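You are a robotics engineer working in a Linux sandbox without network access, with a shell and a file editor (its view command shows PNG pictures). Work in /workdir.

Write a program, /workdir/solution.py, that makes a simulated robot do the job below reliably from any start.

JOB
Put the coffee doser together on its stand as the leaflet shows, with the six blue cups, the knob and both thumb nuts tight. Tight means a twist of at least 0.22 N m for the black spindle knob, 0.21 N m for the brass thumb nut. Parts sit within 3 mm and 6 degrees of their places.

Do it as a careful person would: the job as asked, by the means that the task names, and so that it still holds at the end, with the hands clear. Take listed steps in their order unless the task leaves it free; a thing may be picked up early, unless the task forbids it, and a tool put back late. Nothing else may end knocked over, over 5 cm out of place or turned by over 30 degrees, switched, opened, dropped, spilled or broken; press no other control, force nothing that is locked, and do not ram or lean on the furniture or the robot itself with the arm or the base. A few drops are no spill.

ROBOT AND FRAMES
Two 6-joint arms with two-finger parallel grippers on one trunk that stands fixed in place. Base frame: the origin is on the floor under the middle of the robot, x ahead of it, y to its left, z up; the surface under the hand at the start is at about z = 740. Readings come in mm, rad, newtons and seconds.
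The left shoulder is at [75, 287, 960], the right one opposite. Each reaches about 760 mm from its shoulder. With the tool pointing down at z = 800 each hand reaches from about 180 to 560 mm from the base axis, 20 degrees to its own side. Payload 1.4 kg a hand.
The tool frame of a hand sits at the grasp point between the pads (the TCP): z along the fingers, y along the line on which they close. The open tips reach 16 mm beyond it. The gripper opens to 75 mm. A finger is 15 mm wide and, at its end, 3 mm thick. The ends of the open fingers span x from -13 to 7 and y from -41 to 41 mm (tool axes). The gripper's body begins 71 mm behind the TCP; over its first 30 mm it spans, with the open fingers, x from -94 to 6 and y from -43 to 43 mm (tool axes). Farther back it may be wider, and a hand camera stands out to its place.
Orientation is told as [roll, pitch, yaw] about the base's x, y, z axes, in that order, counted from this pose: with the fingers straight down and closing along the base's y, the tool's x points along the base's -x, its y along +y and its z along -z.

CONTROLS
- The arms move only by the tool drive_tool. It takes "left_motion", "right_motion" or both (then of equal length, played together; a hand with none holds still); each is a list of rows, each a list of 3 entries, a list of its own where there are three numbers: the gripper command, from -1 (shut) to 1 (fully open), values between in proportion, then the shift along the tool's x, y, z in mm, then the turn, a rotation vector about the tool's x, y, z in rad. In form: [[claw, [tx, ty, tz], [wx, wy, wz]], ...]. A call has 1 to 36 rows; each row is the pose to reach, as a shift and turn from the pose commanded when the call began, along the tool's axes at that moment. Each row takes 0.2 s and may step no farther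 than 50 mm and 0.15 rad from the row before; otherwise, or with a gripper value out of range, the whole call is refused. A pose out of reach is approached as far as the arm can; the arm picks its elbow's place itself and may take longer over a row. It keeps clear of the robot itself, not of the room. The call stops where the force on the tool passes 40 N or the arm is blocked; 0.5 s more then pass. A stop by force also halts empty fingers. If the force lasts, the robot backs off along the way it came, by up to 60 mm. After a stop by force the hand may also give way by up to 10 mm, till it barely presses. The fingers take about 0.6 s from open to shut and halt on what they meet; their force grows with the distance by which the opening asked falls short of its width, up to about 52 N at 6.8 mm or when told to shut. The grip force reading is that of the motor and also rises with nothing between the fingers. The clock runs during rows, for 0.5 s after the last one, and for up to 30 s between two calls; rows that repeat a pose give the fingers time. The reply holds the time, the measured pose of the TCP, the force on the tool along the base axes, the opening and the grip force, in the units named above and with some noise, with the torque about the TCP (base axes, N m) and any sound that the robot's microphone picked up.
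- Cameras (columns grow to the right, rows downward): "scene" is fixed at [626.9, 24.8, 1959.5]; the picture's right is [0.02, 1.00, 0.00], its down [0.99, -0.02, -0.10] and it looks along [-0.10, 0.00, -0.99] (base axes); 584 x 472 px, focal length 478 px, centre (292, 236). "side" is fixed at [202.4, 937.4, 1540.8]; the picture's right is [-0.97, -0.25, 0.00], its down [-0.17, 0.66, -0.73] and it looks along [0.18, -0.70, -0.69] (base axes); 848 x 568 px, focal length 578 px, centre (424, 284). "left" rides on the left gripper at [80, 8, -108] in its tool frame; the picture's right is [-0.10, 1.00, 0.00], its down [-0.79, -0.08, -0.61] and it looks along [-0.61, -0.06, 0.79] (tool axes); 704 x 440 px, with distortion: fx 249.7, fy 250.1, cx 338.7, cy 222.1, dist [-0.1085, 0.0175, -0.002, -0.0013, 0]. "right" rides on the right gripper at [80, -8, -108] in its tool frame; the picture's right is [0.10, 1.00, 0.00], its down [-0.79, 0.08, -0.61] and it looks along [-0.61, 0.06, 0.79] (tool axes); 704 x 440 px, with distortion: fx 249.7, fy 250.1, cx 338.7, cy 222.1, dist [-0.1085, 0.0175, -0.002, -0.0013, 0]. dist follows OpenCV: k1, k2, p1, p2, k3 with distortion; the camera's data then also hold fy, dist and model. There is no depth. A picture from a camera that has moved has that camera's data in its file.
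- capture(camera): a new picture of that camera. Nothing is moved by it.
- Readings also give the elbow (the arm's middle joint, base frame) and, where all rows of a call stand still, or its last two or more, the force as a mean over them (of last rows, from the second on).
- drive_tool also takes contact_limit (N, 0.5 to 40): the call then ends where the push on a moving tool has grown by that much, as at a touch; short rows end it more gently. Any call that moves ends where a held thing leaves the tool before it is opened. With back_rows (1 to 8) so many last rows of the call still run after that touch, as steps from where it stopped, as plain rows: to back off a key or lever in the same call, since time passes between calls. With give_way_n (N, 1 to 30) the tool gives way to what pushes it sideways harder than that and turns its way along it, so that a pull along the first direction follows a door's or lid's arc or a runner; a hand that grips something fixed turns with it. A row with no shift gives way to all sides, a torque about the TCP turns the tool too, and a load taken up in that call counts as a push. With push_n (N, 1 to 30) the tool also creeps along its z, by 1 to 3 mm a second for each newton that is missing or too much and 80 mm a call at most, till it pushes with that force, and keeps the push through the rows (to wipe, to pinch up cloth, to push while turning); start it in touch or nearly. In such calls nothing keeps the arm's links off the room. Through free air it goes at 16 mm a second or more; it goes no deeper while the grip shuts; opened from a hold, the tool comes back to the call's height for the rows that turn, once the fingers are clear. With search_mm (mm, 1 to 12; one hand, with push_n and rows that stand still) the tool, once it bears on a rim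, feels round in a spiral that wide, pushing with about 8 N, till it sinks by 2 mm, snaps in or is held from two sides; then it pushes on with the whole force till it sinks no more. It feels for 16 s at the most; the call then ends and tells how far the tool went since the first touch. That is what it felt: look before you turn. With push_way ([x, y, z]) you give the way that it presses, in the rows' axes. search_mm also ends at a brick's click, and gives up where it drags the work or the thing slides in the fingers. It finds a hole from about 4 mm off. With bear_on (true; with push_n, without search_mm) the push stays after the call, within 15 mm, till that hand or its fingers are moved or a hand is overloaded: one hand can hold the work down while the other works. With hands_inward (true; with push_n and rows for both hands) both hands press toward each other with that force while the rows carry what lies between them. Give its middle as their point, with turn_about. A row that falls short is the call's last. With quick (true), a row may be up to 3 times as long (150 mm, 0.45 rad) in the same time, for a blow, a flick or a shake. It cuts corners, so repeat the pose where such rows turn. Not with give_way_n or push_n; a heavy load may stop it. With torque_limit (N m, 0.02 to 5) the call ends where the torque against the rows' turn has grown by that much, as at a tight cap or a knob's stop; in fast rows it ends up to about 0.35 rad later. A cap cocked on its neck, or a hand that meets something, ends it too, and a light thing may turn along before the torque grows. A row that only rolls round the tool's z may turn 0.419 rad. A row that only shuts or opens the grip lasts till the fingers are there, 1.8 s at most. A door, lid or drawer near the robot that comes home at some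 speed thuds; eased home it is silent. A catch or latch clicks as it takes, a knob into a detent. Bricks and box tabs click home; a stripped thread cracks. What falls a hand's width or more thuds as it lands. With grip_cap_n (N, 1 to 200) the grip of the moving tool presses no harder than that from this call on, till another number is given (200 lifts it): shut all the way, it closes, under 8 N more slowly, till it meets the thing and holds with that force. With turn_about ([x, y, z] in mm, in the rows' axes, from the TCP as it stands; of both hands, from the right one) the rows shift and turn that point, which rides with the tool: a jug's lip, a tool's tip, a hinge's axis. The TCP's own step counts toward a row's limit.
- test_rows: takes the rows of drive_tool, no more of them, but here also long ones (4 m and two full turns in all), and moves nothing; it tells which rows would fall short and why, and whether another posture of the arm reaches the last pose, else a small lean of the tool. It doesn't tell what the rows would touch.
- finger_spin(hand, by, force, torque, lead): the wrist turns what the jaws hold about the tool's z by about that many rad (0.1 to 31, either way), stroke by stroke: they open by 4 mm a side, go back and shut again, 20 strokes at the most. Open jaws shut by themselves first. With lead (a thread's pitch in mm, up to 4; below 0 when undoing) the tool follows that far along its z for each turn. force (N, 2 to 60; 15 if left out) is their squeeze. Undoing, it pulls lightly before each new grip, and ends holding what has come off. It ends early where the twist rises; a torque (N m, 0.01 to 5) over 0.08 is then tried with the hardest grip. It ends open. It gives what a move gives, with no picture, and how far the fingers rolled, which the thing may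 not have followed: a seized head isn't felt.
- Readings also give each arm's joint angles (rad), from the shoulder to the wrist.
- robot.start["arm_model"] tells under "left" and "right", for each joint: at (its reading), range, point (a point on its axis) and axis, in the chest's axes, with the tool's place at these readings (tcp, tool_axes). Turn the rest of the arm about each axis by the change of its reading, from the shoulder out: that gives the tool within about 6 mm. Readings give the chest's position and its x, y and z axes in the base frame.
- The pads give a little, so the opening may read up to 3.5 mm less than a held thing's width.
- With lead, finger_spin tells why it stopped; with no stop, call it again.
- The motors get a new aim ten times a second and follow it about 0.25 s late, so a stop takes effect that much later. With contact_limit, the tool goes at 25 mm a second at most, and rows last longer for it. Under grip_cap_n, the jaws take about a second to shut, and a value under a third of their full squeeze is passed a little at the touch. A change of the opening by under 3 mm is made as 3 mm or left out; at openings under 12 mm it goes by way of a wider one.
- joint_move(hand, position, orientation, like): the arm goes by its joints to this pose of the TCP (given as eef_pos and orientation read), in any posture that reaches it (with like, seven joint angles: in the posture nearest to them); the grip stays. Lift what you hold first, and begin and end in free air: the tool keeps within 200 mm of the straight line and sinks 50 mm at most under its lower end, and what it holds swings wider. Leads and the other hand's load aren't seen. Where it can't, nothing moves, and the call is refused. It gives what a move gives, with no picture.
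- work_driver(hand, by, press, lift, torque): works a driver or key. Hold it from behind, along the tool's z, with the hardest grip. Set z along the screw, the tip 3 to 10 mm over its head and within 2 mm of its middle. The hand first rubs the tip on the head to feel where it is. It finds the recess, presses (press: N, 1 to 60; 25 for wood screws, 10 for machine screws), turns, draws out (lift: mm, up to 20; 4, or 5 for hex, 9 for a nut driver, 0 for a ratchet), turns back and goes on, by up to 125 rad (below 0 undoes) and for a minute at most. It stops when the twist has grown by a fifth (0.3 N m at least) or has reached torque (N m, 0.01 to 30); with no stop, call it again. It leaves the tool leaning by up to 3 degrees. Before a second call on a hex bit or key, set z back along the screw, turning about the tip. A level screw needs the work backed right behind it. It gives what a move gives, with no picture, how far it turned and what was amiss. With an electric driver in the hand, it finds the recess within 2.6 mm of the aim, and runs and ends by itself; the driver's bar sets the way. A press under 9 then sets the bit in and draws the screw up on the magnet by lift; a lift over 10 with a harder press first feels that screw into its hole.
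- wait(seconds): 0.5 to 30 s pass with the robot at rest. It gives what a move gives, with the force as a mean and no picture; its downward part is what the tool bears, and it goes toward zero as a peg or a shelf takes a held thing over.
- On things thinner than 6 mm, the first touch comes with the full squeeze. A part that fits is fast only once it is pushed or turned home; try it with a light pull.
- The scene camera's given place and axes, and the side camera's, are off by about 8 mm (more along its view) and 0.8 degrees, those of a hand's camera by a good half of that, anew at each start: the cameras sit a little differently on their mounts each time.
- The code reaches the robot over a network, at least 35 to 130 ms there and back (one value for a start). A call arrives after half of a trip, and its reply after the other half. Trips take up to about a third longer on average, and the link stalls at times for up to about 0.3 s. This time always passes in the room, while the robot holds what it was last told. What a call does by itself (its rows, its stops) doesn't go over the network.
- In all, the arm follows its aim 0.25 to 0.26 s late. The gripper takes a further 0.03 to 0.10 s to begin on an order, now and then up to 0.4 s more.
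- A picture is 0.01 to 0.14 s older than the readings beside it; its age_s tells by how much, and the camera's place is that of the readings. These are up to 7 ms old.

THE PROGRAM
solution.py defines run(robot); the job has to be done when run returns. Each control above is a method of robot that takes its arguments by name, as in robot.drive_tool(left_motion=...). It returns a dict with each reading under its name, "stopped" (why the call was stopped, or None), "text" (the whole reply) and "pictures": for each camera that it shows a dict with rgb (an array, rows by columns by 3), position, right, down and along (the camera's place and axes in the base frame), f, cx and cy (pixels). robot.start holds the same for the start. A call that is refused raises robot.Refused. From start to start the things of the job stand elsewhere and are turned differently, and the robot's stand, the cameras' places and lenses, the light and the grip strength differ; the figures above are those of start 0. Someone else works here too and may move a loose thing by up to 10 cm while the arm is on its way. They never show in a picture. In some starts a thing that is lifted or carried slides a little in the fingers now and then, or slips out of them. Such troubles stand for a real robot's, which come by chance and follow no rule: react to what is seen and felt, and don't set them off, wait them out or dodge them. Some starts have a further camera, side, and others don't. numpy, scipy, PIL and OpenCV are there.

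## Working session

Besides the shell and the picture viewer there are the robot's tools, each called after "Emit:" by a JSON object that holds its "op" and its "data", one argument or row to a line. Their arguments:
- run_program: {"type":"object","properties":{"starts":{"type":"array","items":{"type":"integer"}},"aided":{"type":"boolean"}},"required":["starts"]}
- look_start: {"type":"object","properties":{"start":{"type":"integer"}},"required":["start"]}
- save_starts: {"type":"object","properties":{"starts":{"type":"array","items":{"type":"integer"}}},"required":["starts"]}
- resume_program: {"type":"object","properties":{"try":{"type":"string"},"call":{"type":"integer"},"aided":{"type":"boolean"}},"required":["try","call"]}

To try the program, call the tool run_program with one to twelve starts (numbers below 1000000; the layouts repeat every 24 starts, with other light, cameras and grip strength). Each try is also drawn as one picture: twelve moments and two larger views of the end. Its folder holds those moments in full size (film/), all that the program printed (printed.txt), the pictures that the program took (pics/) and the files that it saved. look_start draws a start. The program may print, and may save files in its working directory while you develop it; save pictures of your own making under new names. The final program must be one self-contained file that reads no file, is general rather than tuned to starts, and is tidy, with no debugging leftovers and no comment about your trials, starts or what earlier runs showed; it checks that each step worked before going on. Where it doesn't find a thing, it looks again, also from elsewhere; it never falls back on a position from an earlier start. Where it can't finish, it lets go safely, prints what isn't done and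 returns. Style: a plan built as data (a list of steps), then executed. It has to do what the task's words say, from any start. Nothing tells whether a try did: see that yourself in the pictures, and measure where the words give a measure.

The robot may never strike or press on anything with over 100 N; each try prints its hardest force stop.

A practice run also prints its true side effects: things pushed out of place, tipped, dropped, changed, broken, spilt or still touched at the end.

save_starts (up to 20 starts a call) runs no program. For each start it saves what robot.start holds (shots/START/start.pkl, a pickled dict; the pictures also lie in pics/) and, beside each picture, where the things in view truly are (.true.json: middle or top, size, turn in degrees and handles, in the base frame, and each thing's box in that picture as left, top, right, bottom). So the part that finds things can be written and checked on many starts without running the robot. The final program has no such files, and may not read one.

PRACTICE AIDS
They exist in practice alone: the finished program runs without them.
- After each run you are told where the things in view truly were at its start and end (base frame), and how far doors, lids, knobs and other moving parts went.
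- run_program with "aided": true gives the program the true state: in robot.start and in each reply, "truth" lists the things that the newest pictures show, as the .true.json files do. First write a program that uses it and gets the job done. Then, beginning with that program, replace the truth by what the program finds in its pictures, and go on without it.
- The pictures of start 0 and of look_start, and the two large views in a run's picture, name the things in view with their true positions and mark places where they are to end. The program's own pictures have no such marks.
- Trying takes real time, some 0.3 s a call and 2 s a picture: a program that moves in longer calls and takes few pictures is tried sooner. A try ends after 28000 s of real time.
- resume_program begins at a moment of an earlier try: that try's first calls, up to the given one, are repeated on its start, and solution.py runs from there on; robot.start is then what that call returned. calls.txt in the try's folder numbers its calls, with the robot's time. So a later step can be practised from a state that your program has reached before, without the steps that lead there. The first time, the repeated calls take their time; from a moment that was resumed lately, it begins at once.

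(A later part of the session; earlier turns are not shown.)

```bash
cd /workdir; cat src/d_vision.py
```

```text
# ---------------------------------------------------------------- pictures

def ramp(value, start, end):
    return np.clip((value - start) / (end - start), 0, 1)


class View:
    """A picture with its lens, its pose and whatever of the robot's hand stands in its way."""

    def __init__(self, picture):
        self.rgb = np.asarray(picture['rgb'], np.float32)
        self.height, self.width = self.rgb.shape[:2]
        self.focus = np.array([picture['f'], picture.get('fy', picture['f'])], float)
        self.centre = np.array([picture['cx'], picture['cy']], float)
        self.lens = np.array(picture.get('dist', np.zeros(5)), float)
        axes = np.array([picture['right'], picture['down'], picture['along']], float).T
        self.pose = frame(picture['position'], Rotation.from_matrix(axes).as_matrix())
        self.smooth = cv2.GaussianBlur(self.rgb, (0, 0), 0.7)
        self.gx = cv2.Sobel(self.smooth, cv2.CV_32F, 1, 0, scale=1 / 8)
        self.gy = cv2.Sobel(self.smooth, cv2.CV_32F, 0, 1, scale=1 / 8)
        self.noise = max(float(np.median(np.sqrt((self.gx[::3, ::3] ** 2).mean(2)))), 0.25)
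        self.mount = self.gap = self.table_colour = self.edge_maps = self.colour_maps = None

    def project(self, P):
        """Pixels of points in the camera's frame."""
        z = np.maximum(P[..., 2], 1e-3)
        x, y = np.clip(P[..., 0] / z, -2.6, 2.6), np.clip(P[..., 1] / z, -2.6, 2.6)
        k1, k2, p1, p2, k3 = self.lens
        r2 = x * x + y * y
        k = 1 + r2 * (k1 + r2 * (k2 + r2 * k3))
        u, v = x * k + 2 * p1 * x * y + p2 * (r2 + 2 * x * x), y * k + p1 * (r2 + 2 * y * y) + 2 * p2 * x * y
        return np.stack([u, v], -1) * self.focus + self.centre

    def pixels(self, points):
        return self.project(apply(inv(self.pose), points))

    def inside(self, uv, border=4):
        return ((uv > border) & (uv < np.array([self.width, self.height]) - border)).all(-1)

    def normals(self, points, directions):
        t = unit(self.pixels(points + 0.05 * directions) - self.pixels(points))
        return np.stack([-t[..., 1], t[..., 0]], -1)

    def sees(self, points, things=()):
        """Which points lie in the picture and behind neither the hand nor one of the things."""
        seen, eye = self.inside(self.pixels(points)), origin(self.pose)
        if self.mount is not None:
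            P, lens = apply(self.mount @ inv(self.pose), points), origin(self.mount)
            seen &= (P[:, 2] - lens[2]) > 0.47 * (lens[0] - P[:, 0])
            for finger in finger_frames(self.gap):
                seen[seen] = ~hidden(FINGER, apply(inv(finger), P[seen]), apply(inv(finger), [lens])[0])
        for thing in things:
            seen[seen] = ~thing.hides(points[seen], eye)
        return seen

    def sample(self, image, uv):
        uv = np.atleast_3d(uv).astype(np.float32)
        return cv2.remap(image, uv[..., 0], uv[..., 1], cv2.INTER_LINEAR, borderMode=cv2.BORDER_REPLICATE)

    def match(self, uv, normals, blur):
        """How far along its normal each point lies from the nearest clear edge, and how sure that is."""
        offsets = np.arange(-np.ceil(2.5 * blur), np.ceil(2.5 * blur) + 0.1, 0.5)
        nx, ny = normals[:, None, :1], normals[:, None, 1:]
        at, tangent = uv[:, None] + offsets[:, None] * normals[:, None], np.concatenate([-ny, nx], -1)
        gx, gy = (np.mean([self.sample(g, at + s * tangent) for s in (-1.3, 0, 1.3)], 0) for g in (self.gx, self.gy))
        across, along = (np.sqrt((g ** 2).mean(2)) for g in (gx * nx + gy * ny, gy * nx - gx * ny))
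        before, here, after = across[:, :-2], across[:, 1:-1], across[:, 2:]
        where = offsets[1:-1] + np.clip((before - after) / np.minimum(4 * (before - 2 * here + after), -1e-9), -0.25, 0.25)
        strength = np.maximum(across - along, 0)[:, 1:-1]
        weight = (here >= before) * (here > after) * (strength / (strength + 6 * self.noise)) ** 2
        weight = weight * np.exp(-0.5 * (where / blur) ** 2)
        total = weight.sum(1)
        return (weight * where).sum(1) / (total + 1e-9), total / (total + 0.12)

    def edge_score(self, uv, normals):
        """How much more edge than usual runs across each normal."""
        if self.edge_maps is None:
            maps = []
            for c, s in ring(1, 16)[:8].tolist():
                across, along = (np.sqrt((g ** 2).mean(2)) for g in (self.gx * c + self.gy * s, self.gy * c - self.gx * s))
                strength = np.maximum(across - along, 0)
                strength = cv2.GaussianBlur(strength / (strength + 5 * self.noise), (0, 0), 1.0)
                maps.append(strength - cv2.blur(strength, (15, 15)))
            self.edge_maps = np.array(maps) * 4
        way = np.round(np.arctan2(normals[..., 1], normals[..., 0]) * 8 / np.pi).astype(int) % 8
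        return self.edge_maps[(way, *self.index(uv))]

    def index(self, uv):
        uv = (uv + 0.5).astype(int)
        return np.clip(uv[..., 1], 0, self.height - 1), np.clip(uv[..., 0], 0, self.width - 1)

    def measure_table(self, things=()):
        points = np.array(list(product(range(280, 700, 12), range(-560, 560, 12), [TABLE])))
        return np.median(self.smooth[self.index(self.pixels(points[self.sees(points, things)]))], 0)

    def colour_score(self, colour, uv):
        """How much each pixel looks like that colour; all are told by their difference from the table's."""
        if self.colour_maps is None:
            r, g, b = np.moveaxis(np.log((self.smooth + 6) / (self.table_colour + 6)), 2, 0)
            light, blue, green = (r + g + b) / 3, b - r, g - (r + b) / 2
            plain = ramp(blue, -0.55, -0.4) * ramp(blue, 0.25, 0.1)
            grey = plain * ramp(blue, -0.05, -0.12)
            table = ramp(blue, -0.16, -0.08) * ramp(blue, 0.25, 0.12) * ramp(light, -0.9, -0.6)
            self.colour_maps = dict(
                blue=ramp(blue, 0.1, 0.35), gold=ramp(blue, -0.3, -0.55) * ramp(green, -0.08, 0.02),
                red=ramp(blue, -0.25, -0.5) * ramp(green, -0.08, -0.2), black=plain * ramp(light, -0.25, -0.55),
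                white=grey * ramp(light, -0.15, 0.15), grey=grey * ramp(light, -1.0, -0.6), table=table,
                clear=plain * ramp(light, -0.8, -0.5))
        return self.colour_maps[colour][self.index(uv)]


# ---------------------------------------------------------------- fitting models to a picture

def visible_edges(view, thing, things):
    """Points and directions, in the thing's own frame, of those of its edges that the picture should show."""
    eye = origin(view.pose)
    step = max(1.2, 3 * norm(thing.middle() - eye) / view.focus[0])
    P, T = outline(thing.solids, thing.local([eye])[0], step)
    seen = view.sees(apply(thing.pose, P), [other for other in things if other is not thing])
    return P[seen], T[seen]


def adjust(view, things, doubts, camera_doubt, blurs=(3, 2, 1.5, 1, 1), others=()):
    """Moves the camera and the things, each as far as its covariance allows, so that their edges meet the picture's.

    Things with no covariance in `doubts` stay, a held thing goes with the camera, and `others` only hide things.
    Returns the share of each thing's edges that was found, and what the picture tells of the camera's pose.
    """
    free = [thing for thing in things if thing in doubts]
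    prior = [np.linalg.inv(c) for c in [camera_doubt] + [doubts[thing] for thing in free]]
    moved, support = np.zeros(6 * len(prior)), {}
    H = np.zeros((len(moved), len(moved)))
    for i, blur in enumerate(blurs):
        if i in (0, len(blurs) - 2):
            edges = {thing: visible_edges(view, thing, [*things, *others]) for thing in things}
        H, b = np.zeros_like(H), np.zeros_like(moved)
        for k, weight in enumerate(prior):
            H[6 * k:6 * k + 6, 6 * k:6 * k + 6], b[6 * k:6 * k + 6] = weight, -weight @ moved[6 * k:6 * k + 6]
        for thing, (P, T) in edges.items():
            if len(P) < 8:
                continue
            W = apply(thing.pose, P)
            uv, normals = view.pixels(W), view.normals(W, T @ thing.pose[:3, :3].T)
            offset, sure = view.match(uv, normals, blur)
            support[thing] = sure.mean()
            g = np.stack([((view.pixels(W + step) - uv) * normals).sum(1) / 0.01 for step in 0.01 * np.eye(3)], 1)
            J = np.zeros((len(P), len(moved)))
            if thing.state != 'held':
                J[:, :6] = -np.c_[g, np.cross(W - origin(view.pose), g)]
            if thing in doubts:
                k = 6 + 6 * free.index(thing)
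                J[:, k:k + 6] = np.c_[g, np.cross(W - origin(thing.pose), g)]
            H += 0.4 * (J.T * sure) @ J
            b += 0.4 * (J.T * sure) @ offset
        step = np.linalg.solve(H, b) * (1.4 if blur > 1.5 else 1.0)
        moved += step
        for k, thing in enumerate(free):
            thing.pose = twisted(thing.pose, step[6 + 6 * k:12 + 6 * k])
        before, view.pose = view.pose, twisted(view.pose, step[:6])
        for thing in things:
            if thing.state == 'held':
                thing.pose = view.pose @ inv(before) @ thing.pose
    return support, np.linalg.inv(np.linalg.inv(H)[:6, :6]) - prior[0]


def lock_on(view, things, doubt):
    """Searches the camera poses within a wide covariance for the one that best explains the things' edges."""
    edges = [(thing, *visible_edges(view, thing, things)) for thing in things]
    W = np.vstack([apply(thing.pose, P) for thing, P, _ in edges])
    T = np.vstack([T @ thing.pose[:3, :3].T for thing, _, T in edges])
    W, T = W[::len(W) // 300 + 1], T[::len(W) // 300 + 1]
    normals, random = view.normals(W, T), np.random.default_rng(0)
    scatter, best = np.linalg.cholesky(doubt), np.zeros((1, 6))
    for count, scale in ((5000, 1.1), (60, 0.35), (60, 0.2), (40, 0.1), (40, 0.05)):
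        tries = np.vstack([best, (best[:, None] + scale * random.normal(size=(len(best), count, 6)) @ scatter.T).reshape(-1, 6)])
        uv = view.project(apply(inv(twisted(view.pose, tries)), W))
        best = tries[np.argsort(-(view.edge_score(uv, normals) * view.inside(uv)).sum(1))[:25]]
    view.pose = twisted(view.pose, best[0])


def find_mount(view, mount):
    """Where the hand's camera sits, from the outline of the open fingers in its picture."""
    lines = [segment(a, b, 1.8) for a, b in ((TIP, KNEE), (KNEE, HEEL), (PAD_FRONT, PAD_BACK), (BLADE, PAD_FRONT))]
    P, T = (np.vstack(a) for a in zip(*lines))
    fingers = finger_frames(view.gap)
    W, T = np.vstack([apply(f, P) for f in fingers]), np.vstack([T @ f[:3, :3].T for f in fingers])
    view.pose = mount
    normals = view.normals(W, T)
    inward = np.repeat([view.pixels(apply(f, [(-5, 7, -30)]))[0] for f in fingers], len(P), 0) - view.pixels(W)
    inward = normals * np.sign((inward * normals).sum(1, keepdims=True))
    shifts = np.array(list(product(np.arange(-12, 12.1, 1.5), repeat=3)))
    uv, light = view.pixels(W - shifts[:, None]), np.log(view.smooth.mean(2) + 14)
    contrast = np.clip(view.sample(light, uv - 2 * inward) - view.sample(light, uv + 2 * inward), -0.3, 0.5).mean(1)
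    view.pose = shift(*shifts[contrast.argmax()]) @ mount
    prior = np.linalg.inv(spread(4, 4, 4, 0.007, 0.007, 0.007))
    for blur in (3, 2, 2, 1.5, 1, 1, 1):
        uv = view.pixels(W)
        offset, sure = view.match(uv, normals, blur)
        moved = view.project(apply(inv(twisted(view.pose, 1e-4 * np.eye(6))), W))
        J = ((moved - uv) * normals).sum(2) / 1e-4
        step = np.linalg.solve((J * sure) @ J.T + prior, (J * sure) @ offset + prior @ between(view.pose, mount))
        view.pose = twisted(view.pose, step)
    return view.pose


# ---------------------------------------------------------------- searching for things

def template(view, thing):
    """The thing's edges, and points inside and just outside its silhouette, along the outer axes."""
    eye, middle = origin(view.pose), thing.middle()
    pixel = norm(middle - eye) / view.focus[0]
    P, T = outline(thing.solids, thing.local([eye])[0], max(2.5 * pixel, thing.size / 7))
    u = unit(np.cross(middle - eye, [0.6, 0.8, 0.01]))
    v = unit(np.cross(middle - eye, u))
    grid = np.linspace(-1, 1, 21) * (1.15 * thing.size + 4 * pixel)
    plane = (middle + grid[:, None, None] * u + grid[:, None] * v).reshape(-1, 3)
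    covered = hidden(thing.solids, thing.local(2 * plane - eye), thing.local([eye])[0]).reshape(21, 21).astype(np.uint8)
    grown = [cv2.dilate(covered, np.ones((n, n), np.uint8)).ravel() > 0 for n in (3, 5)]
    inner, outer = plane[covered.ravel() > 0], plane[grown[1] & ~grown[0]]
    return apply(thing.pose, P), T @ thing.pose[:3, :3].T, inner[::len(inner) // 50 + 1], outer[::len(outer) // 40 + 1]


def likeness(view, thing, shifts, things=None):
    """How well the picture shows the thing at each of these shifts from its pose; hidden points don't count."""
    edges, directions, inner, outer = template(view, thing)
    means, shares = [], []
    for points, colour in ((edges, None), (inner, thing.kind.colour), (outer, 'table')):
        W = points + shifts[:, None]
        uv = view.pixels(W)
        if things is None:
            seen = view.inside(uv)
        else:
            seen = view.sees(W.reshape(-1, 3), things).reshape(W.shape[:2])
        value = view.colour_score(colour, uv) if colour else view.edge_score(uv, view.normals(edges, directions))
        means.append((value * seen).sum(1) / np.maximum(seen.sum(1), 0.4 * len(points) + 1))
    return means[0] + means[1] * (0.6 + 0.4 * means[2])


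def collides(thing, things):
    points = apply(thing.pose, outline(thing.solids, UP * 1e4, 8.0)[0])
    return any(norm(other.middle() - thing.middle()) < other.size + thing.size and other.distance(points).min() < -5
               for other in things) or any(other.name == thing.name and norm(other.middle() - thing.middle()) < 15
                                           for other in things)


def search(view, name, rest, spots, yaws, things, count=1):
    """The best places for such a thing among the spots on the table, as (score, thing), best first.

    `rest` is its pose at the table's origin, and `things` are those that are known to be there."""
    probe, found = Thing(name, rest), []
    spots = np.c_[spots, np.zeros(len(spots))]
    spots = spots[view.inside(view.pixels(spots + probe.middle()), -20)]
    if len(spots) == 0:
        return []
    hints = spots[:, None] + apply(rest, outline(probe.solids, UP * 1e4, probe.size / 2)[0][::4] * [0.7, 0.7, 1])
    spots = spots[view.colour_score(probe.kind.colour, view.pixels(hints)).mean(1) > 0.3]
    cell = norm(spots.mean(0) + probe.middle() - origin(view.pose)) / 6 if len(spots) else 1
    cells = np.unique(np.round(spots / cell), axis=0, return_inverse=True)[1].ravel()
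    for k, yaw in product(np.unique(cells), yaws):
        group = spots[cells == k]
        probe.pose = upright(*group.mean(0), yaw) @ rest
        scores = likeness(view, probe, group - group.mean(0))
        found += [(scores[i], group[i], yaw) for i in np.argsort(-scores)[:40]]
    tried, results = [], []
    for _, spot, yaw in sorted(found, key=lambda f: -f[0]):
        if len(tried) == 2 * count + 5:
            break
        probe = Thing(name, upright(*spot, yaw) @ rest)
        if all(norm(spot - other) > 0.6 * min(probe.size, 40) for other in tried) and not collides(probe, things):
            tried.append(spot)
            results.append((polish(view, probe, things, len(yaws) == 1), probe))
    best = []
    for score, probe in sorted(results, key=lambda r: -r[0]):
        if not collides(probe, things + [other for _, other in best]):
            best.append((score, probe))
    return best[:count]


def polish(view, thing, things, spin):
    """Fits a thing that lies on the table to the picture, after trying all of its turns if `spin`; gives its score."""
    if spin and thing.name in ('plate', 'rotor', 'disc'):
        poses, scores = thing.pose @ turn(2, np.arange(0, thing.kind.period, 5 * DEG)), []
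        adjust(view, [thing], {thing: ON_TABLE}, STILL, (2, 1.5), things)
        poses[:, :3, 3] = origin(thing.pose)
        for thing.pose in poses:
            scores.append(likeness(view, thing, np.zeros((1, 3)))[0])
        thing.pose = poses[np.argmax(scores)]
    adjust(view, [thing], {thing: ON_TABLE}, STILL, (2, 1.5, 1, 1), things)
    return likeness(view, thing, np.zeros((1, 3)), things)[0]


def grid(x0, x1, y0, y1, step):
    return np.array(list(product(np.arange(x0, x1 + 0.1, step), np.arange(y0, y1 + 0.1, step))))


STILL = spread(0, 0, 0, 0, 0, 0)
ON_TABLE = spread(4, 4, 0, 0, 0, 0.08)
```

```bash
cd /workdir; cat src/e_arm.py src/f_bench.py
```

```text
# ---------------------------------------------------------------- one arm

OPEN = 75.0
FRICTION = np.array([5.0, 13.0, 8.0, 8.0, 8.0, 7.0]) * 1e-3       # how far each joint trails its command
STIFFNESS = np.array([80.0, 80.0, 80.0, 40.0, 10.0, 10.0])        # N m / rad
MID_POSTURE = np.array([0, 0.7, 1.2, 1.0, 1.57, 0])
# What may differ between read and true pose: the joints' zeros, sag and gain, the tool's seat and the shoulder's.
FLAW_SIZES = np.r_[[0.04] * 6, [0.01] * 6, [0.01] * 6, 3, 3, 3, [0.01] * 3, 15, 15, 4, 0.008, 0.008, 0.02]


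class Trouble(Exception):
    """A step went wrong in a way that a new attempt may mend."""


def gravity(side, q, load):
    """The torque that the arm's weight and its load put on each joint."""
    tool, points, axes = chain(side, q)
    centres = [(points[..., k, :] + points[..., k + 1, :]) / 2 for k in (1, 2, 3)]
    centres += [origin(tool) - 110 * tool[..., :3, 2] - 35 * tool[..., :3, 0], origin(tool)]
    torque = 0
    for centre, mass, last in zip(centres, (1.5, 1.0, 0.7, 0.9, load), (1, 2, 3, 5, 5)):
        lever = np.cross(centre[..., None, :] - points, -UP * 9.81e-3 * mass)
        torque = torque + (axes * lever).sum(-1) * (np.arange(6) <= last)
    return torque


def flawed(side, q, load, flaws):
    """The tool's true pose at these readings."""
    zero, sag, gain, seat, base = np.moveaxis(flaws.reshape(flaws.shape[:-1] + (5, 6)), -2, 0)
    tool = chain(side, q + zero + sag * gravity(side, q, load) + gain * (q - MID_POSTURE))[0]
    mount = shift(*shoulder(side))
    return twisted(mount, base) @ inv(mount) @ tool @ twisted(np.eye(4), seat)


def eased(count):
    """Shares of a way for so many rows, with a soft start and a softer end."""
    u = np.arange(1, count + 1) / count
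    return np.clip(u + (np.sin(np.pi * u) * 0.15 - np.sin(2 * np.pi * u) * 0.07), 0, 1)


class Arm:
    """Moves one arm by true poses: it learns how its readings err and makes up for the joints' friction."""

    def __init__(self, robot, hand):
        self.robot, self.hand, self.side = robot, hand, SIDE[hand]
        self.flaws, self.flaw_doubt = np.zeros(30), np.diag(FLAW_SIZES ** 2)
        self.sightings, self.latest = [], None
        self.mount = nominal_mount(self.side)
        self.opening, self.load, self.held, self.hold = OPEN, 0.0, None, None
        self.bias, self.drag = np.zeros(6), np.zeros(6)
        self.read(robot.start)
        self.aim = self.q.copy()

    def read(self, reply):
        q = np.delete(reply[self.hand + '_joint angles'], 2)
        position = origin(chain(self.side, q)[0])
        J = jacobian(self.side, q, position)[:3]
        self.q = q + np.linalg.solve(J.T @ J + 1.2e5 * np.eye(6), J.T @ (reply[self.hand + '_eef_pos'] - position))
        self.gap = reply[self.hand + '_finger_gap']
        self.reply = reply

    # ---- read and true poses

    def pose_at(self, q):
        T = flawed(self.side, q, self.load, self.flaws)
        if self.latest is None:
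            return T
        seen_at, rest = self.latest
        return twisted(T, rest * np.exp(-(norm(q - seen_at)[..., None] / 0.8) ** 2))

    def pose(self):
        return self.pose_at(self.q)

    def joints_for(self, T):
        read = T
        for _ in range(4):
            q = solve_joints(self.side, read)
            read = chain(self.side, q)[0] @ inv(self.pose_at(q)) @ T
        return solve_joints(self.side, read)

    def camera_model(self, q, load):
        """The camera's pose at these readings, and how it changes with each flaw."""
        T = flawed(self.side, q, load, self.flaws) @ self.mount
        nudged = flawed(self.side, q, load, self.flaws + np.diag(FLAW_SIZES * 1e-3)) @ self.mount
        return T, between(T, nudged).T / (FLAW_SIZES * 1e-3)

    def camera_doubt(self):
        J = self.camera_model(self.q, self.load)[1]
        return J @ self.flaw_doubt @ J.T + spread(0.8, 0.8, 0.8, 0.004, 0.004, 0.004)

    def learn(self, camera, information):
        """Fits the arm's flaws anew, with one more picture that tells where its camera truly is."""
        scatter = spread(0.5, 0.5, 0.5, 0.002, 0.002, 0.002)
        self.sightings.append((self.q, self.load, camera, information @ np.linalg.inv(np.eye(6) + scatter @ information)))
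        for _ in range(3 if len(self.sightings) < 8 else 1):
            H, b = np.diag(FLAW_SIZES ** -2.0), -self.flaws / FLAW_SIZES ** 2
            for q, load, seen, weight in self.sightings:
                T, J = self.camera_model(q, load)
                miss = between(T, seen)
                if len(self.sightings) > 7:
                    weight = weight / max(1.0, miss @ weight @ miss / 20)
                H, b = H + J.T @ weight @ J, b + J.T @ weight @ miss
            self.flaw_doubt = np.linalg.inv(H)
            self.flaws = self.flaws + self.flaw_doubt @ b
        self.latest = self.q, between(flawed(self.side, self.q, self.load, self.flaws), camera @ inv(self.mount))

    # ---- moving

    def send(self, aims, openings, **options):
        """Commands the joints through these angles, a row each."""
        for i in range(0, len(aims), 36):
            rows = inv(chain(self.side, self.aim)[0]) @ chain(self.side, np.array(aims[i:i + 36]))[0]
            motion = [[float(np.clip(2 * opening / OPEN - 1, -1, 1)), twist[:3].tolist(), twist[3:].tolist()]
                      for opening, twist in zip(openings[i:], between(np.eye(4), rows))]
            self.read(self.robot.drive_tool(**{self.hand + '_motion': motion}, **options))
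            self.aim, self.opening = np.array(aims[i:i + 36][-1]), openings[i:i + 36][-1]
            if self.reply['stopped']:
                self.aim = self.q.copy()
                raise Trouble(f'the {self.hand} arm was stopped: {self.reply["stopped"]}')

    def anchor(self):
        """Commands the present pose outright, so that the command is known again.  Only for free air."""
        self.aim, T = self.q.copy(), chain(self.side, self.q)[0]
        angles = Rotation.from_matrix((T @ DOWN)[:3, :3]).as_euler('xyz')
        self.read(self.robot.joint_move(hand=self.hand, position=origin(T).tolist(), orientation=angles.tolist()))

    def give(self, q, wrench):
        """How far beyond these angles the joints must be commanded to bear the load and exert the wrench."""
        J = jacobian(self.side, q, origin(chain(self.side, q)[0]))
        wrench = (np.asarray(wrench, float) + np.r_[UP * 9.81 * self.load, 0, 0, 0]) * [1e-3, 1e-3, 1e-3, 1, 1, 1]
        return self.bias + (wrench[..., None, :] @ J)[..., 0, :] / STIFFNESS

    def drive(self, path, openings=None, wrench=None, rest=2, **options):
        """Takes the joints along the path of readings, commanding each ahead by its friction.

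        `wrench` is what the tool is to exert; without one it is taken to move through free air."""
        path, start = np.array(path), self.q
        openings = np.broadcast_to(self.opening if openings is None else openings, len(path))
        aims, gaps, before, last = [], [], self.q, self.aim
        for q, give, opening in zip(path, self.give(path, np.zeros(6) if wrench is None else wrench), openings):
            self.drag = np.clip(self.drag + (q - before) / 0.002, -1, 1)
            aim = np.clip(q + give + FRICTION * self.drag, JOINT_LOW, JOINT_HIGH)
            step = between(chain(self.side, last)[0], chain(self.side, aim)[0])
            count = int(max(norm(step[:3]) / 45, norm(step[3:]) / 0.135)) + 1
            aims += [last + (aim - last) * (k + 1) / count for k in range(count)]
            gaps += [opening] * count
            before, last = q, aim
        self.send(aims + aims[-1:] * rest, gaps + gaps[-1:] * rest, **options)
        DEBUG.drive(self, start, path, wrench)  #dbg
        if wrench is None:
            self.bias = self.bias + 0.3 * np.clip(path[-1] - self.q, -0.02, 0.02) * (np.abs(self.q - start) > 0.01)

    def line(self, goal, speed=20.0, start=None):
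        """The path of readings along a straight line, at about `speed` mm a row."""
        start = self.pose() if start is None else start
        way = between(start, goal)
        count = int(max(norm(way[:3]), 300 * norm(way[3:])) / speed) + 2
        return self.joints_for(twisted(start, eased(count)[:, None] * way))

    def settle(self, goal, point, within=0.5, tries=8):
        """Nudges the joints, the wrist's most of all, till a point of the tool is where `goal` has it."""
        target = apply(goal, [point])[0]
        weights = np.array([1, 1, 0.3, 40, 40, 40]) ** 2
        for i in range(tries + 1):
            pose = self.pose()
            at = apply(pose, [point])[0]
            miss = np.r_[target - at, between(pose, goal)[3:]]
            if i == tries or (norm(miss[:2]) < within and abs(miss[2]) < 3 * within and norm(miss[3:]) < 0.015):
                return norm(miss[:2])
            J = jacobian(self.side, self.q, at)
            best = None
            for moving in ([3], [4], [3, 4], [3, 4, 5], [0, 3, 4, 5], [2, 3, 4, 5], [1, 2, 3, 4, 5], [0, 1, 2, 3, 4, 5]):
                step = np.zeros(6)
                step[moving] = np.linalg.solve((J[:, moving].T * weights) @ J[:, moving], (J[:, moving].T * weights) @ miss)
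                cost = weights @ (J @ step - miss) ** 2 + (weights @ (0.002 * J[:, moving]) ** 2).sum()
                if best is None or cost < best[0]:
                    best = cost, step
            step, lag = best[1], self.aim - self.q - self.give(self.q, np.zeros(6))
            way = np.sign(step) * (np.abs(step) > 0.0008)
            aim = np.where(way == 0, self.aim, self.aim + step + way * np.maximum(0.75 * FRICTION - way * lag, 0))
            self.drag = np.where(way == 0, self.drag, way)
            self.send([aim] * 2, [self.opening] * 2)


# ---------------------------------------------------------------- looking at the bench

WORK_AREA = (150, 860, -620, 690)
SURE = {'stand': 1.4, 'leaflet': 1.0, 'holder': 1.3, 'hopper': 1.5}
DOUBTS = {'loose': spread(3, 3, 0, 0, 0, 0.04), 'placed': spread(0.4, 0.4, 0.3, 0.003, 0.003, 0.02),
          'held': spread(0.8, 0.8, 0.8, 0.015, 0.015, 0.02)}


def sure(name):
    """The score from which such a thing counts as seen."""
    return SURE.get(name, 1.9)


class Bench:
    """What is known of the things on the table, and the ways of finding it out."""

    def __init__(self, robot):
        self.robot, self.things, self.table_colours = robot, [], {}
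        self.arms = [Arm(robot, hand) for hand in SIDE]
        self.scene_pose = None

    def all(self, name, state=None):
        return [thing for thing in self.things if thing.name == name and state in (None, thing.state)]

    def one(self, name):
        return self.all(name)[0]

    def others(self, thing):
        return [other for other in self.things if other is not thing]

    def picture(self, camera):
        view = View(self.robot.capture(camera=camera)['pictures'][camera])
        view.table_colour = self.table_colours.get(camera)
        return view

    def overview(self):
        view = self.picture('scene')
        if view.table_colour is None:
            view.table_colour = self.table_colours['scene'] = view.measure_table()
        return view

    def hand_view(self, arm):
        view = self.picture(arm.hand)
        view.mount, view.gap, view.pose = arm.mount, arm.gap, arm.pose() @ arm.mount
        if arm.held:
            arm.held.pose = arm.pose() @ inv(arm.hold)
        return view

    def find(self, view, name, spots, count=1, without=None):
        """Things of this kind that the picture shows on the table, besides the known ones."""
        things = self.others(without)
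        rest, yaws = shift(z=TABLE), [0.0]
        if name == 'leaflet':
            rest, yaws = rest @ turn(0, np.pi / 2), np.arange(-12, 13, 3) * DEG
        elif name == 'stand':
            yaws = np.arange(-8, 9, 4) * DEG
        elif name == 'bridge':
            yaws = np.arange(0, 180, 6) * DEG
        found = search(view, name, rest, spots, yaws, things, count)
        for holder in self.all('holder') if name == 'hopper' else ():
            if norm(spots - origin(holder.pose)[:2]).min() < 10:
                hopper = Thing(name, holder.pose @ shift(z=6))
                found = sorted(found + [(polish(view, hopper, things, False) + 0.2, hopper)], key=lambda f: -f[0])
        print('   find', name, [(round(s, 2), origin(t.pose).round(1).tolist()) for s, t in found])  #dbg
        return [thing for score, thing in found[:count] if score > sure(name)]

    def take_stock(self, view):
        """Looks for whatever is still missing."""
        for name, kind in KINDS.items():
            if len(self.all(name)) < kind.count:
                spots = grid(*WORK_AREA, 7 if name in ('bridge', 'leaflet') else 4)
                self.things += self.find(view, name, spots, kind.count - len(self.all(name)))

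    def look(self, arm, view=None, doubts=None):
        """Takes a picture with the hand's camera and fits to it the hand's pose and those of the things in sight."""
        view = view or self.hand_view(arm)
        near = [thing for thing in self.things if thing.name not in ('leaflet', 'platform', 'holder')
                and norm(thing.middle() - origin(view.pose)) < 330 + 2 * thing.size]
        doubts = {**{thing: DOUBTS[thing.state] for thing in near if thing.state in DOUBTS}, **(doubts or {})}
        doubts.update({thing: spread(0, 0, 0, 0, 0, 0.05) for thing in near if thing.name == 'spindle'})
        doubt, before = arm.camera_doubt(), {thing: thing.pose for thing in near}
        if doubt[3:, 3:].trace() > 0.02 ** 2:
            lock_on(view, [thing for thing in near if thing.state != 'held'], doubt)
        predicted = arm.pose() @ arm.mount  #dbg
        view.support, information = adjust(view, near, doubts, doubt, others=[t for t in self.things if t not in near])
        if arm.held:
            arm.hold = inv(arm.held.pose) @ view.pose @ inv(arm.mount)
        for thing in near:
            if thing.state != 'held' and view.support.get(thing, 0) < 0.4:
                thing.pose = before[thing]
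        if any(share > 0.4 for thing, share in view.support.items() if thing.state != 'held'):
            arm.learn(view.pose, information)
        DEBUG.look(self, arm, view, predicted)  #dbg
        return view
```

```bash
cd /workdir; cat src/g_planner.py src/h_skills.py src/i_handling.py; cat tmp/common.py tmp/e4.py dev/debug.py dev/lib.py dev/build.py
```

```text
# ---------------------------------------------------------------- keeping clear of things

def hand_cloud(arm, opening, step):
    """Points on the hand in its tool frame, and the room that each of them needs."""
    if step not in SURFACES:
        SURFACES[step] = (np.vstack([hull.surface(step) for hull in FINGER]),
                          np.vstack([hull.surface(2.5 * step) for hull in BODY]))
    finger, body = SURFACES[step]
    camera = origin(arm.mount) - 6 * arm.mount[:3, 2]
    stalk = segment(camera, (0, 0, -150), 12)[0]
    points = np.vstack([apply(f, finger) for f in finger_frames(opening)] + [body, stalk, [camera]])
    return points, np.r_[np.tile(3 * ramp(finger[:, 2], -10, -50), 2), [5] * len(body), [11] * len(stalk), 18]


SURFACES = {}


def clearance(arm, q, opening, things, step=4.0, carried=None):
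    """How near the arm comes to the table and to each of the things at each of these readings."""
    points, room = hand_cloud(arm, opening, step)
    if carried is not None:
        points, room = np.vstack([points, carried]), np.r_[room, np.zeros(len(carried))]
    tool = arm.pose_at(q)
    read, joints, _ = chain(arm.side, q)
    shares = np.linspace(0, 1, 4)[:, None]
    links = [joints[:, k, None] + shares * (joints[:, k + 1, None] - joints[:, k, None]) * 0.8 ** (k == 2) for k in (2, 3)]
    points = np.concatenate([apply(tool, points), apply(tool @ inv(read), np.concatenate(links, 1))], 1)
    room = np.r_[room, [45] * 8]
    gaps = [(points[..., 2] - TABLE - room).min(1)]
    for thing in things:
        P, distance = thing.local(points), np.full(points.shape[:2], 60.0)
        near = (P[..., 2] < thing.high + 30 + room) & (norm(P[..., :2]) < thing.reach + 30 + room)
        if near.any():
            distance[near] = np.min([solid.distance(P[near]) for solid in thing.solids], 0) - room[np.nonzero(near)[1]]
        gaps.append(np.minimum(distance.min(1), 30) - (10 if thing.name in ('platform', 'leaflet') else 0))
    return np.array(gaps).T


def within_reach(arm, T):
    """The pose, drawn toward the shoulder as far as the arm needs."""
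    inward = unit((shoulder(arm.side) - origin(T)) * [1, 1, 0])
    poses = shift(*(np.arange(0, 400, 4)[:, None] * inward).T) @ T
    fits = joint_margin(arm.joints_for(poses)) > 0.06
    return poses[fits.argmax()]


def route(arm, goal, things):
    """A path of readings to the goal that passes above all things."""
    start, end, routes = arm.pose(), arm.joints_for(goal), []
    carried = None
    if arm.held:
        carried = apply(inv(arm.hold), outline(arm.held.solids, UP * 1e4, 6.0)[0])
        carried = np.vstack([carried, apply(inv(arm.hold), outline(arm.held.solids, UP * -1e4, 6.0)[0])])
    things = [thing for thing in things if thing is not arm.held]
    hang = 50 if arm.held else 20
    lowest = 0 if norm((origin(goal) - origin(start))[:2]) < 60 else TABLE + 100 + hang
    for height in (lowest, 900, 930, 960, 990, 1020, 1060, 1100):
        tops = [arm.joints_for(within_reach(arm, shift(z=max(height - T[2, 3], 0)) @ T)) if T[2, 3] < height else q
                for T, q in ((start, arm.q), (goal, end))]
        stops = np.array([arm.q, *tops, end])
        ends = between(arm.pose_at(stops[:-1]), arm.pose_at(stops[1:]))
        marks = np.r_[0, np.cumsum(np.maximum(norm(ends[:, :3]), 280 * norm(ends[:, 3:])) + 1e-6)]
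        along = marks[-1] * eased(int(marks[-1] / 28) + 3)
        path = np.stack([np.interp(along, marks, joint) for joint in stops.T], 1)
        dense = np.vstack([arm.q, np.stack([(np.vstack([arm.q, path[:-1]]) + path) / 2, path], 1).reshape(-1, 6)])
        gaps = clearance(arm, dense, max(arm.gap, arm.opening), things, 8.0, carried)
        away = np.r_[0, np.c_[(np.r_[0, along[:-1]] + along) / 2, along].ravel()][:, None]
        wanted = np.minimum(np.minimum(gaps[0] - 2 + 0.2 * away, gaps[-1] - 2 + 0.2 * (marks[-1] - away)), 18)
        routes.append((min((gaps - wanted).min(), 1000 * joint_margin(stops[1:3]).min()), path))
        if routes[-1][0] >= 0:
            break
    lack, path = max(routes, key=lambda r: r[0])
    if lack < 0: print('   route lacks', lack)  #dbg
    if lack < -12:
        raise Trouble(f'the {arm.hand} arm has no free way')
    return path


# ---------------------------------------------------------------- choosing grasps

# width: what the pads meet.  tip: the fingertips' height over the part's foot.  top: where the gripped face ends.
# spots: the places on the part to grip.  mass is in kg.
Grip = namedtuple('Grip', 'width tip top spots mass')
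CENTRE = [(0, 0)]
GRIPS = {
    'plate': Grip(26.0, 12.5, 22.0, CENTRE, 0.26),
    'rotor': Grip(37.8, 14.0, 36.0, CENTRE, 0.33),
    'cup': Grip(32.8, 17.0, 36.0, CENTRE, 0.02),
    'disc': Grip(31.4, 9.5, 24.0, CENTRE, 0.26),
    'spacer': Grip(21.2, 20.0, 45.0, CENTRE, 0.02),
    'knob': Grip(39.0, 7.0, 21.0, CENTRE, 0.03),
    'bridge': Grip(46.2, 2.5, 12.0, [(x, 0) for x in (-60, -30, 0, 30, 60)], 0.3),
    'nut': Grip(27.6, 3.5, 15.0, CENTRE, 0.05),
    'hopper': Grip(2.5, 68.0, 84.0, [(0, 39.0), (0, -39.0)], 0.05),
    'lid': Grip(22.4, 15.0, 31.0, CENTRE, 0.05),
}
LEANS = np.array([8, 16, 23, 30, 35, 40, 45, 50, 55, 60]) * DEG
YAWS = np.arange(36) * 10 * DEG
Grasp = namedtuple('Grasp', 'cost arm hold goal')


def holds_of(name):
    """The tool's poses in the part's frame, by lean, spot and yaw."""
    grip, poses = GRIPS[name], []
    for lean in LEANS:
        R = pointing(0, lean)
        lowest = apply(R, [PAD_BACK, TIP])[:, 2].min()
        ahead = apply(R, [(-1, 0, 14.6 - (grip.top - grip.tip) / 2)])[0, 0]
        poses.append([turn(2, YAWS) @ shift(x - ahead, y, grip.tip - lowest) @ R for x, y in grip.spots])
    return np.array(poses)


def grasp_costs(arm, name, pose, things, rise):
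    """What each hold costs with the part at this pose: infinite where it is out of reach or hits something."""
    holds, grip = holds_of(name), GRIPS[name]
    q = arm.joints_for(pose @ holds)
    margin = np.minimum(joint_margin(q), joint_margin(arm.joints_for(shift(z=rise) @ pose @ holds)))
    if name == 'bridge':
        margin[..., np.arange(36) % 18 > 0] = -1
    costs, fits = np.full(margin.shape, np.inf), margin > 0.03
    if fits.any():
        near = [thing for thing in things if norm(thing.middle() - origin(pose)) < thing.size + 300]
        gaps = clearance(arm, q[fits], grip.width + 8, near)
        itself = clearance(arm, q[fits], grip.width + 8, [Thing(name, pose)])[:, 1] if name != 'hopper' else 1
        crowding = 4 * np.exp(-gaps[:, 1:] / 3).sum(1) + 2 * np.exp(-gaps[:, 0] / 3)
        cost = crowding + 3 * np.exp(-margin[fits] / 0.12) + 0.6 * q[fits][:, 5] ** 2 + 0.6 * (q[fits][:, 4] - 1.57) ** 2
        costs[fits] = np.where((gaps.min(1) > 1) & (itself > 0), cost, np.inf)
    return costs + ((LEANS[:, None, None] - 20 * DEG) / (25 * DEG)) ** 2 / 2


def best_grasp(arm, name, at_start, at_goal, goal):
    """The cheapest hold that serves at both ends; the part may end in any of its like turns."""
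    period = KINDS[name].period
    turns = np.arange(0, 36, int(round(period / YAWS[1])) or 1)
    total = np.array([at_start + np.roll(at_goal, -k, -1) for k in turns])
    k, *index = np.unravel_index(total.argmin(), total.shape)
    return Grasp(total.min(), arm, holds_of(name)[tuple(index)], goal @ turn(2, YAWS[turns[k]]))


# ---------------------------------------------------------------- getting ready

def parking_pose(arm):
    yaw = arm.side * 83 * DEG
    return shift(*shoulder(arm.side)) @ turn(2, yaw) @ shift(240, 0, 70) @ pointing(0, 0)


def park(bench, arm):
    if norm(origin(arm.pose()) - origin(parking_pose(arm))) > 40:
        arm.drive(route(arm, parking_pose(arm), bench.things))


def travel(bench, arm, goal):
    for other in bench.arms:
        if other is not arm:
            park(bench, other)
    arm.drive(route(arm, goal, bench.things))


def calibrate(bench, arm):
    """Looks at the stand from several postures, to learn where the camera sits and how the arm's readings err."""
    stand, mounts = origin(bench.one('stand').pose), []
    towards = np.arctan2(*(stand - shoulder(arm.side))[1::-1])
    for i, (ahead, aside, height, yaw, lean) in enumerate([
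            (-30, 0, 250, 0, 12), (-40, 90, 200, -35, 30), (-130, 0, 150, 0, 35), (-40, -90, 200, 35, 30),
            (-150, -120, 130, 50, 8), (-150, 120, 130, -50, 8), (20, 0, 190, 0, 42)]):
        pose = upright(*stand, towards) @ shift(ahead, aside, height) @ pointing(yaw * DEG, lean * DEG)
        travel(bench, arm, within_reach(arm, pose))
        view = bench.hand_view(arm)
        if i == 0:
            arm.mount = view.mount = find_mount(view, arm.mount)
            view.pose = arm.pose() @ arm.mount
            print('   mount', between(nominal_mount(arm.side), arm.mount) * [1, 1, 1, 1e3, 1e3, 1e3])  #dbg
        bench.look(arm, view)
        if i == 0:
            bench.table_colours[arm.hand] = view.measure_table(bench.things)


def prepare(bench):
    bench.things.append(Thing('platform', np.eye(4)))
    for arm in bench.arms:
        park(bench, arm)
        arm.anchor()
    bench.take_stock(bench.overview())
    bench.things.append(Thing('spindle', bench.one('stand').pose))
    for arm in bench.arms[::-1]:
        calibrate(bench, arm)
    bench.one('platform').pose = shift(*np.mean([arm.flaws[24:26] for arm in bench.arms], 0))


# ---------------------------------------------------------------- taking and placing

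def raised(T, height):
    return shift(z=height) @ T


def choose(bench, thing, goal, rise):
    things, grasps = bench.others(thing), []
    for arm in bench.arms:
        at_start = grasp_costs(arm, thing.name, thing.pose, things, 30)
        grasps.append(best_grasp(arm, thing.name, at_start, grasp_costs(arm, thing.name, goal, things, rise), goal))
    return min(grasps, key=lambda grasp: grasp.cost)


def set_fingers(arm, opening, rows=3):
    arm.send([arm.aim] * rows, [opening] * rows)


def pick(bench, thing, grasp):
    arm, grip = grasp.arm, GRIPS[thing.name]
    arm.opening = min(grip.width + 24, OPEN)
    travel(bench, arm, within_reach(arm, raised(thing.pose @ grasp.hold, thing.high - grip.tip + 35)))
    yaw = yaw_of(thing.pose)
    bench.look(arm)
    if not thing.kind.period:
        thing.pose = upright(*origin(thing.pose), yaw)
    point = apply(inv(grasp.hold), [(0, 0, grip.tip)])[0]
    arm.drive(arm.line(raised(thing.pose @ grasp.hold, thing.high - grip.tip + 5), 12), grip.width + 12)
    arm.drive(arm.line(raised(thing.pose @ grasp.hold, 2), 7))
    bench.look(arm, doubts={thing: spread(1, 1, 0, 0, 0, 0.02)})
    print('   settle', arm.settle(thing.pose @ grasp.hold, point, 1.0, 4), between(arm.pose(), thing.pose @ grasp.hold) * [1, 1, 1, 1e3, 1e3, 1e3])  #dbg
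    set_fingers(arm, 0.0, 5)
    print('   gap', arm.gap, arm.reply[arm.hand + '_grasp_force'])  #dbg
    thing.state, arm.held, arm.hold = 'held', thing, inv(thing.pose) @ arm.pose()
    bench.look(arm)
    print('   hold', between(grasp.hold, arm.hold) * [1, 1, 1, 1e3, 1e3, 1e3])  #dbg
    arm.load = grip.mass
    arm.drive(arm.line(within_reach(arm, raised(arm.pose(), 45)), 10))
    print('   lag', (arm.aim - arm.q - FRICTION * arm.drag) * 1e3, arm.reply[arm.hand + '_ft_force'], arm.gap)  #dbg


def part_pose(arm):
    return arm.pose() @ inv(arm.hold)


def wiggle(arm, part, radius, twist, force, rows=20):
    """Presses the held part down while it circles round this pose and turns to and fro."""
    u = np.arange(1, rows + 1) / rows
    a, size = 2 * np.pi * u * rows / 8, np.minimum(1.3 * u + 0.2, 1) * (u < 0.95)
    poses = shift(radius * size * np.cos(a), radius * size * np.sin(a)) @ part @ turn(2, twist * size * np.sin(0.7 * a))
    arm.drive(arm.joints_for(poses @ arm.hold), wrench=[0, 0, -force, 0, 0, 0])


def insert(bench, arm, goal, mouth, twist=0.0):
    """Lowers the held part into its place, from `mouth` mm above it, where it first meets something."""
    thing, foot = arm.held, apply(inv(arm.hold), [(0, 0, 0)])[0]
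    hold = arm.hold  #dbg
    travel(bench, arm, raised(goal, mouth + 18) @ arm.hold)
    bench.look(arm)
    arm.drive(arm.line(raised(goal, mouth + 3.5) @ arm.hold, 5))
    bench.look(arm)
    print('   slid', between(hold, arm.hold) * [1, 1, 1, 1e3, 1e3, 1e3])  #dbg
    arm.settle(raised(goal, mouth + 2.5) @ arm.hold, foot, 0.5, 5)
    stuck = 0
    while True:
        miss = between(goal, part_pose(arm))
        print('   at', miss[:3], miss[3:] * 1e3, arm.reply[arm.hand + '_ft_force'], arm.gap)  #dbg
        if miss[2] < 1.2:
            return
        level = max(miss[2] - 12, -3)
        arm.drive(arm.line(raised(goal, level) @ arm.hold, 4, raised(goal, miss[2]) @ arm.hold), wrench=np.zeros(6))
        height = between(goal, part_pose(arm))[2]
        if height - level > 4.2:
            stuck += 1
            print('   stuck', between(goal, part_pose(arm)) * [1, 1, 1, 1e3, 1e3, 1e3])  #dbg
            if stuck > 5:
                raise Trouble(f'the {thing.name} does not go in')
            wiggle(arm, raised(goal, height - 1), 1.0 + 0.6 * stuck, twist * (1 + 0.3 * stuck), 2.0)


def let_go(bench, arm, state):
    thing, pose = arm.held, arm.pose()
    thing.pose, thing.state = part_pose(arm), state
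    arm.held, arm.load = None, 0.0
    arm.drive([arm.q], rest=0)
    set_fingers(arm, GRIPS[thing.name].width + 10)
    arm.drive(arm.line(within_reach(arm, raised(pose, thing.high - GRIPS[thing.name].tip + 25)), 10))
def fit(bench,thing,goal,mouth,twist=0):
    g=choose(bench,thing,goal,mouth+20)
    print('**',thing.name,g.arm.hand,'cost %.1f lean %.0f yaw %.0f -> %.0f'%(g.cost,np.degrees(np.arccos(-g.hold[2,2])),wrap(yaw_of(thing.pose@g.hold@DOWN))/DEG,wrap(yaw_of(g.goal@g.hold@DOWN))/DEG))
    pick(bench,thing,g); insert(bench,g.arm,g.goal,mouth,twist); let_go(bench,g.arm,'placed')
    thing.pose=g.goal
    bench.look(g.arm); print('   end',between(g.goal,thing.pose)*[1,1,1,1e3,1e3,1e3],DEBUG.truth(bench,thing.name)[:6])

def resume(robot,run,tag):
    bench=Bench(Counting(robot)); DEBUG.load(bench,pickle.load(open('/workdir/runs/%s/state_%s.pkl'%(run,tag),'rb'))); return bench
def run(robot):
    bench=resume(robot,'011_start0','rotor')
    S=bench.one('stand').pose
    for k in (0,1,5,2,4,3):
        R=bench.one('rotor').pose; R=upright(*origin(R)[:2],TABLE+55,wrap(yaw_of(R),np.pi/3))
        cups=bench.all('cup','loose'); cup=min(cups,key=lambda c:norm(origin(c.pose)-origin(S)))
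        fit(bench,cup,R@shift(*POCKETS[k]),8); DEBUG.save(bench,'cup%d'%k)
    fit(bench,bench.one('disc'),raised(R,36),38,4*DEG); DEBUG.save(bench,'disc')
    for post in POSTS:
        sp=bench.all('spacer','loose')[0]
        fit(bench,sp,S@shift(*post,58),70); DEBUG.save(bench,'spacer%d'%post[1])
import pickle,os,time,sys
np.set_printoptions(precision=1,suppress=True,linewidth=200)
class Counting:
    def __init__(s,robot): s._r=robot; s.n=0; s.start=robot.start; s.Refused=robot.Refused; s.truth=None; s.t=0
    def __getattr__(s,k):
        f=getattr(s._r,k)
        def g(**kw):
            s.n+=1; r=f(**kw)
            if r.get('truth'): s.truth=r['truth']
            s.t=r.get('t',s.t)
            if k=='capture': s.pic=r['pictures'][kw['camera']]
            t=r.get('text','')
            odd=[l for l in t.split('\n') if l and not l.startswith(('t:','left_','right_','chest')) and 'joints allow' not in l]
            if odd and k!='capture': print('   [%d %s] %s'%(s.n,k,' | '.join(odd)[:400]))
            return r
        return g
class Debug:
    looks=[];drives=[]
    def drive(s,arm,start,path,wrench):
        s.drives.append(dict(n=arm.robot.n,hand=arm.hand,start=start,path=path,q=arm.q,aim=arm.aim,drag=arm.drag,load=arm.load,bias=arm.bias,wrench=wrench,F=np.r_[arm.reply[arm.hand+'_ft_force'],arm.reply[arm.hand+'_moment']],held=arm.held and arm.held.name))
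        pickle.dump(s.drives,open('drives.pkl','wb'))
    def look(s,bench,arm,view,predicted):
        r=bench.robot; d=between(predicted,view.pose)
        sup=' '.join('%s%.2f'%(t.name[:3],v) for t,v in view.support.items() if t.state!='loose' or norm(t.middle()-origin(arm.pose()))<100)
        print('   look#%d %s d'%(r.n,arm.hand[0]),d[:3],d[3:]*1e3,sup)
        s.looks.append(dict(n=r.n,hand=arm.hand,pose=view.pose,mount=arm.mount,gap=arm.gap,q=arm.q,load=arm.load,things=[(t.name,t.pose,t.state) for t in bench.things],pic={k:v for k,v in r.pic.items() if k!='rgb'},truth=r.truth))
        pickle.dump(s.looks,open('looks.pkl','wb'))
    def truth(s,bench,name):
        return [(t['centre'],t['yaw'],t['tilt']) for t in (bench.robot.truth or []) if name in t['name']]
    def save(s,bench,tag):
        robot=bench.robot
        bench.robot=None
        for a in bench.arms: a.robot=None
        try:
            import copyreg
            st=dict(things=[(t.name,t.pose,t.state) for t in bench.things],tc=bench.table_colours,arms=[{k:(bench.things.index(v) if k=='held' and v else v) for k,v in a.__dict__.items() if k not in('reply','robot')} for a in bench.arms],n=robot.n)
            pickle.dump(st,open('state_%s.pkl'%tag,'wb')); print('== state',tag,'call',robot.n,'t',robot.t)
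        finally:
            bench.robot=robot
            for a in bench.arms: a.robot=robot
    def load(s,bench,st):
        bench.things=[]
        for n,p,state in st['things']:
            t=Thing(n,p);t.state=state;bench.things.append(t)
        bench.table_colours=st['tc']
        for a,d in zip(bench.arms,st['arms']):
            a.__dict__.update(d)
            if d['held'] is not None: a.held=bench.things[d['held']]
        bench.robot.n=st['n']
DEBUG=Debug()
import glob,sys,pickle,json,time
sys.path.insert(0,'/workdir/dev')
for _f in sorted(glob.glob('/workdir/src/*.py')): exec(compile(open(_f).read(),_f,'exec'))
from mont import mont
np.set_printoptions(precision=2,suppress=True,linewidth=190)
NAMES={'white wear plate':'plate','cup rotor':'rotor','blue dosing cup':'cup','gold top disc':'disc','black spacer':'spacer','hopper bridge':'bridge','clear hopper':'hopper','hopper lid':'lid','black spindle knob':'knob','brass thumb nut':'nut'}
def truth(s):
    seen={}
    for f in glob.glob(f'/workdir/shots/{s%24}/pics/*.true.json'):
        for t in json.load(open(f))['things']: seen[(t['name'],tuple(t['centre']))]=t
    return [(NAMES[n],np.array(c),t['yaw']) for (n,c),t in seen.items()]
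def draw(view,things,scale=1.5,crop=None,label=False,gamma=0.7):
    im=(255*(view.rgb/255.)**gamma).astype(np.uint8)
    im=cv2.resize(im,None,fx=scale,fy=scale,interpolation=cv2.INTER_CUBIC)
    for t in things:
        P,_=visible_edges(view,t,things)
        if not len(P): continue
        uv=np.round((view.pixels(apply(t.pose,P))+.5)*scale-.5).astype(int)
        col=(255,0,255) if t.state=='held' else (255,255,0)
        for u,v in uv: im[v:v+(2 if scale>=2.5 else 1),u:u+2]=col
        if label: cv2.putText(im,t.name,tuple(int(a) for a in uv.max(0)),0,.4,(255,0,0))
    if crop: im=im[int(crop[1]*scale):int(crop[3]*scale),int(crop[0]*scale):int(crop[2]*scale)]
    return np.ascontiguousarray(im)
import sys,glob
src=''.join(open(f).read() for f in sorted(glob.glob('/workdir/src/*.py')))
for extra in sys.argv[1:]: src+='\n\n'+open(extra).read()
open('/workdir/solution.py','w').write(src)
compile(src,'solution.py','exec')
```

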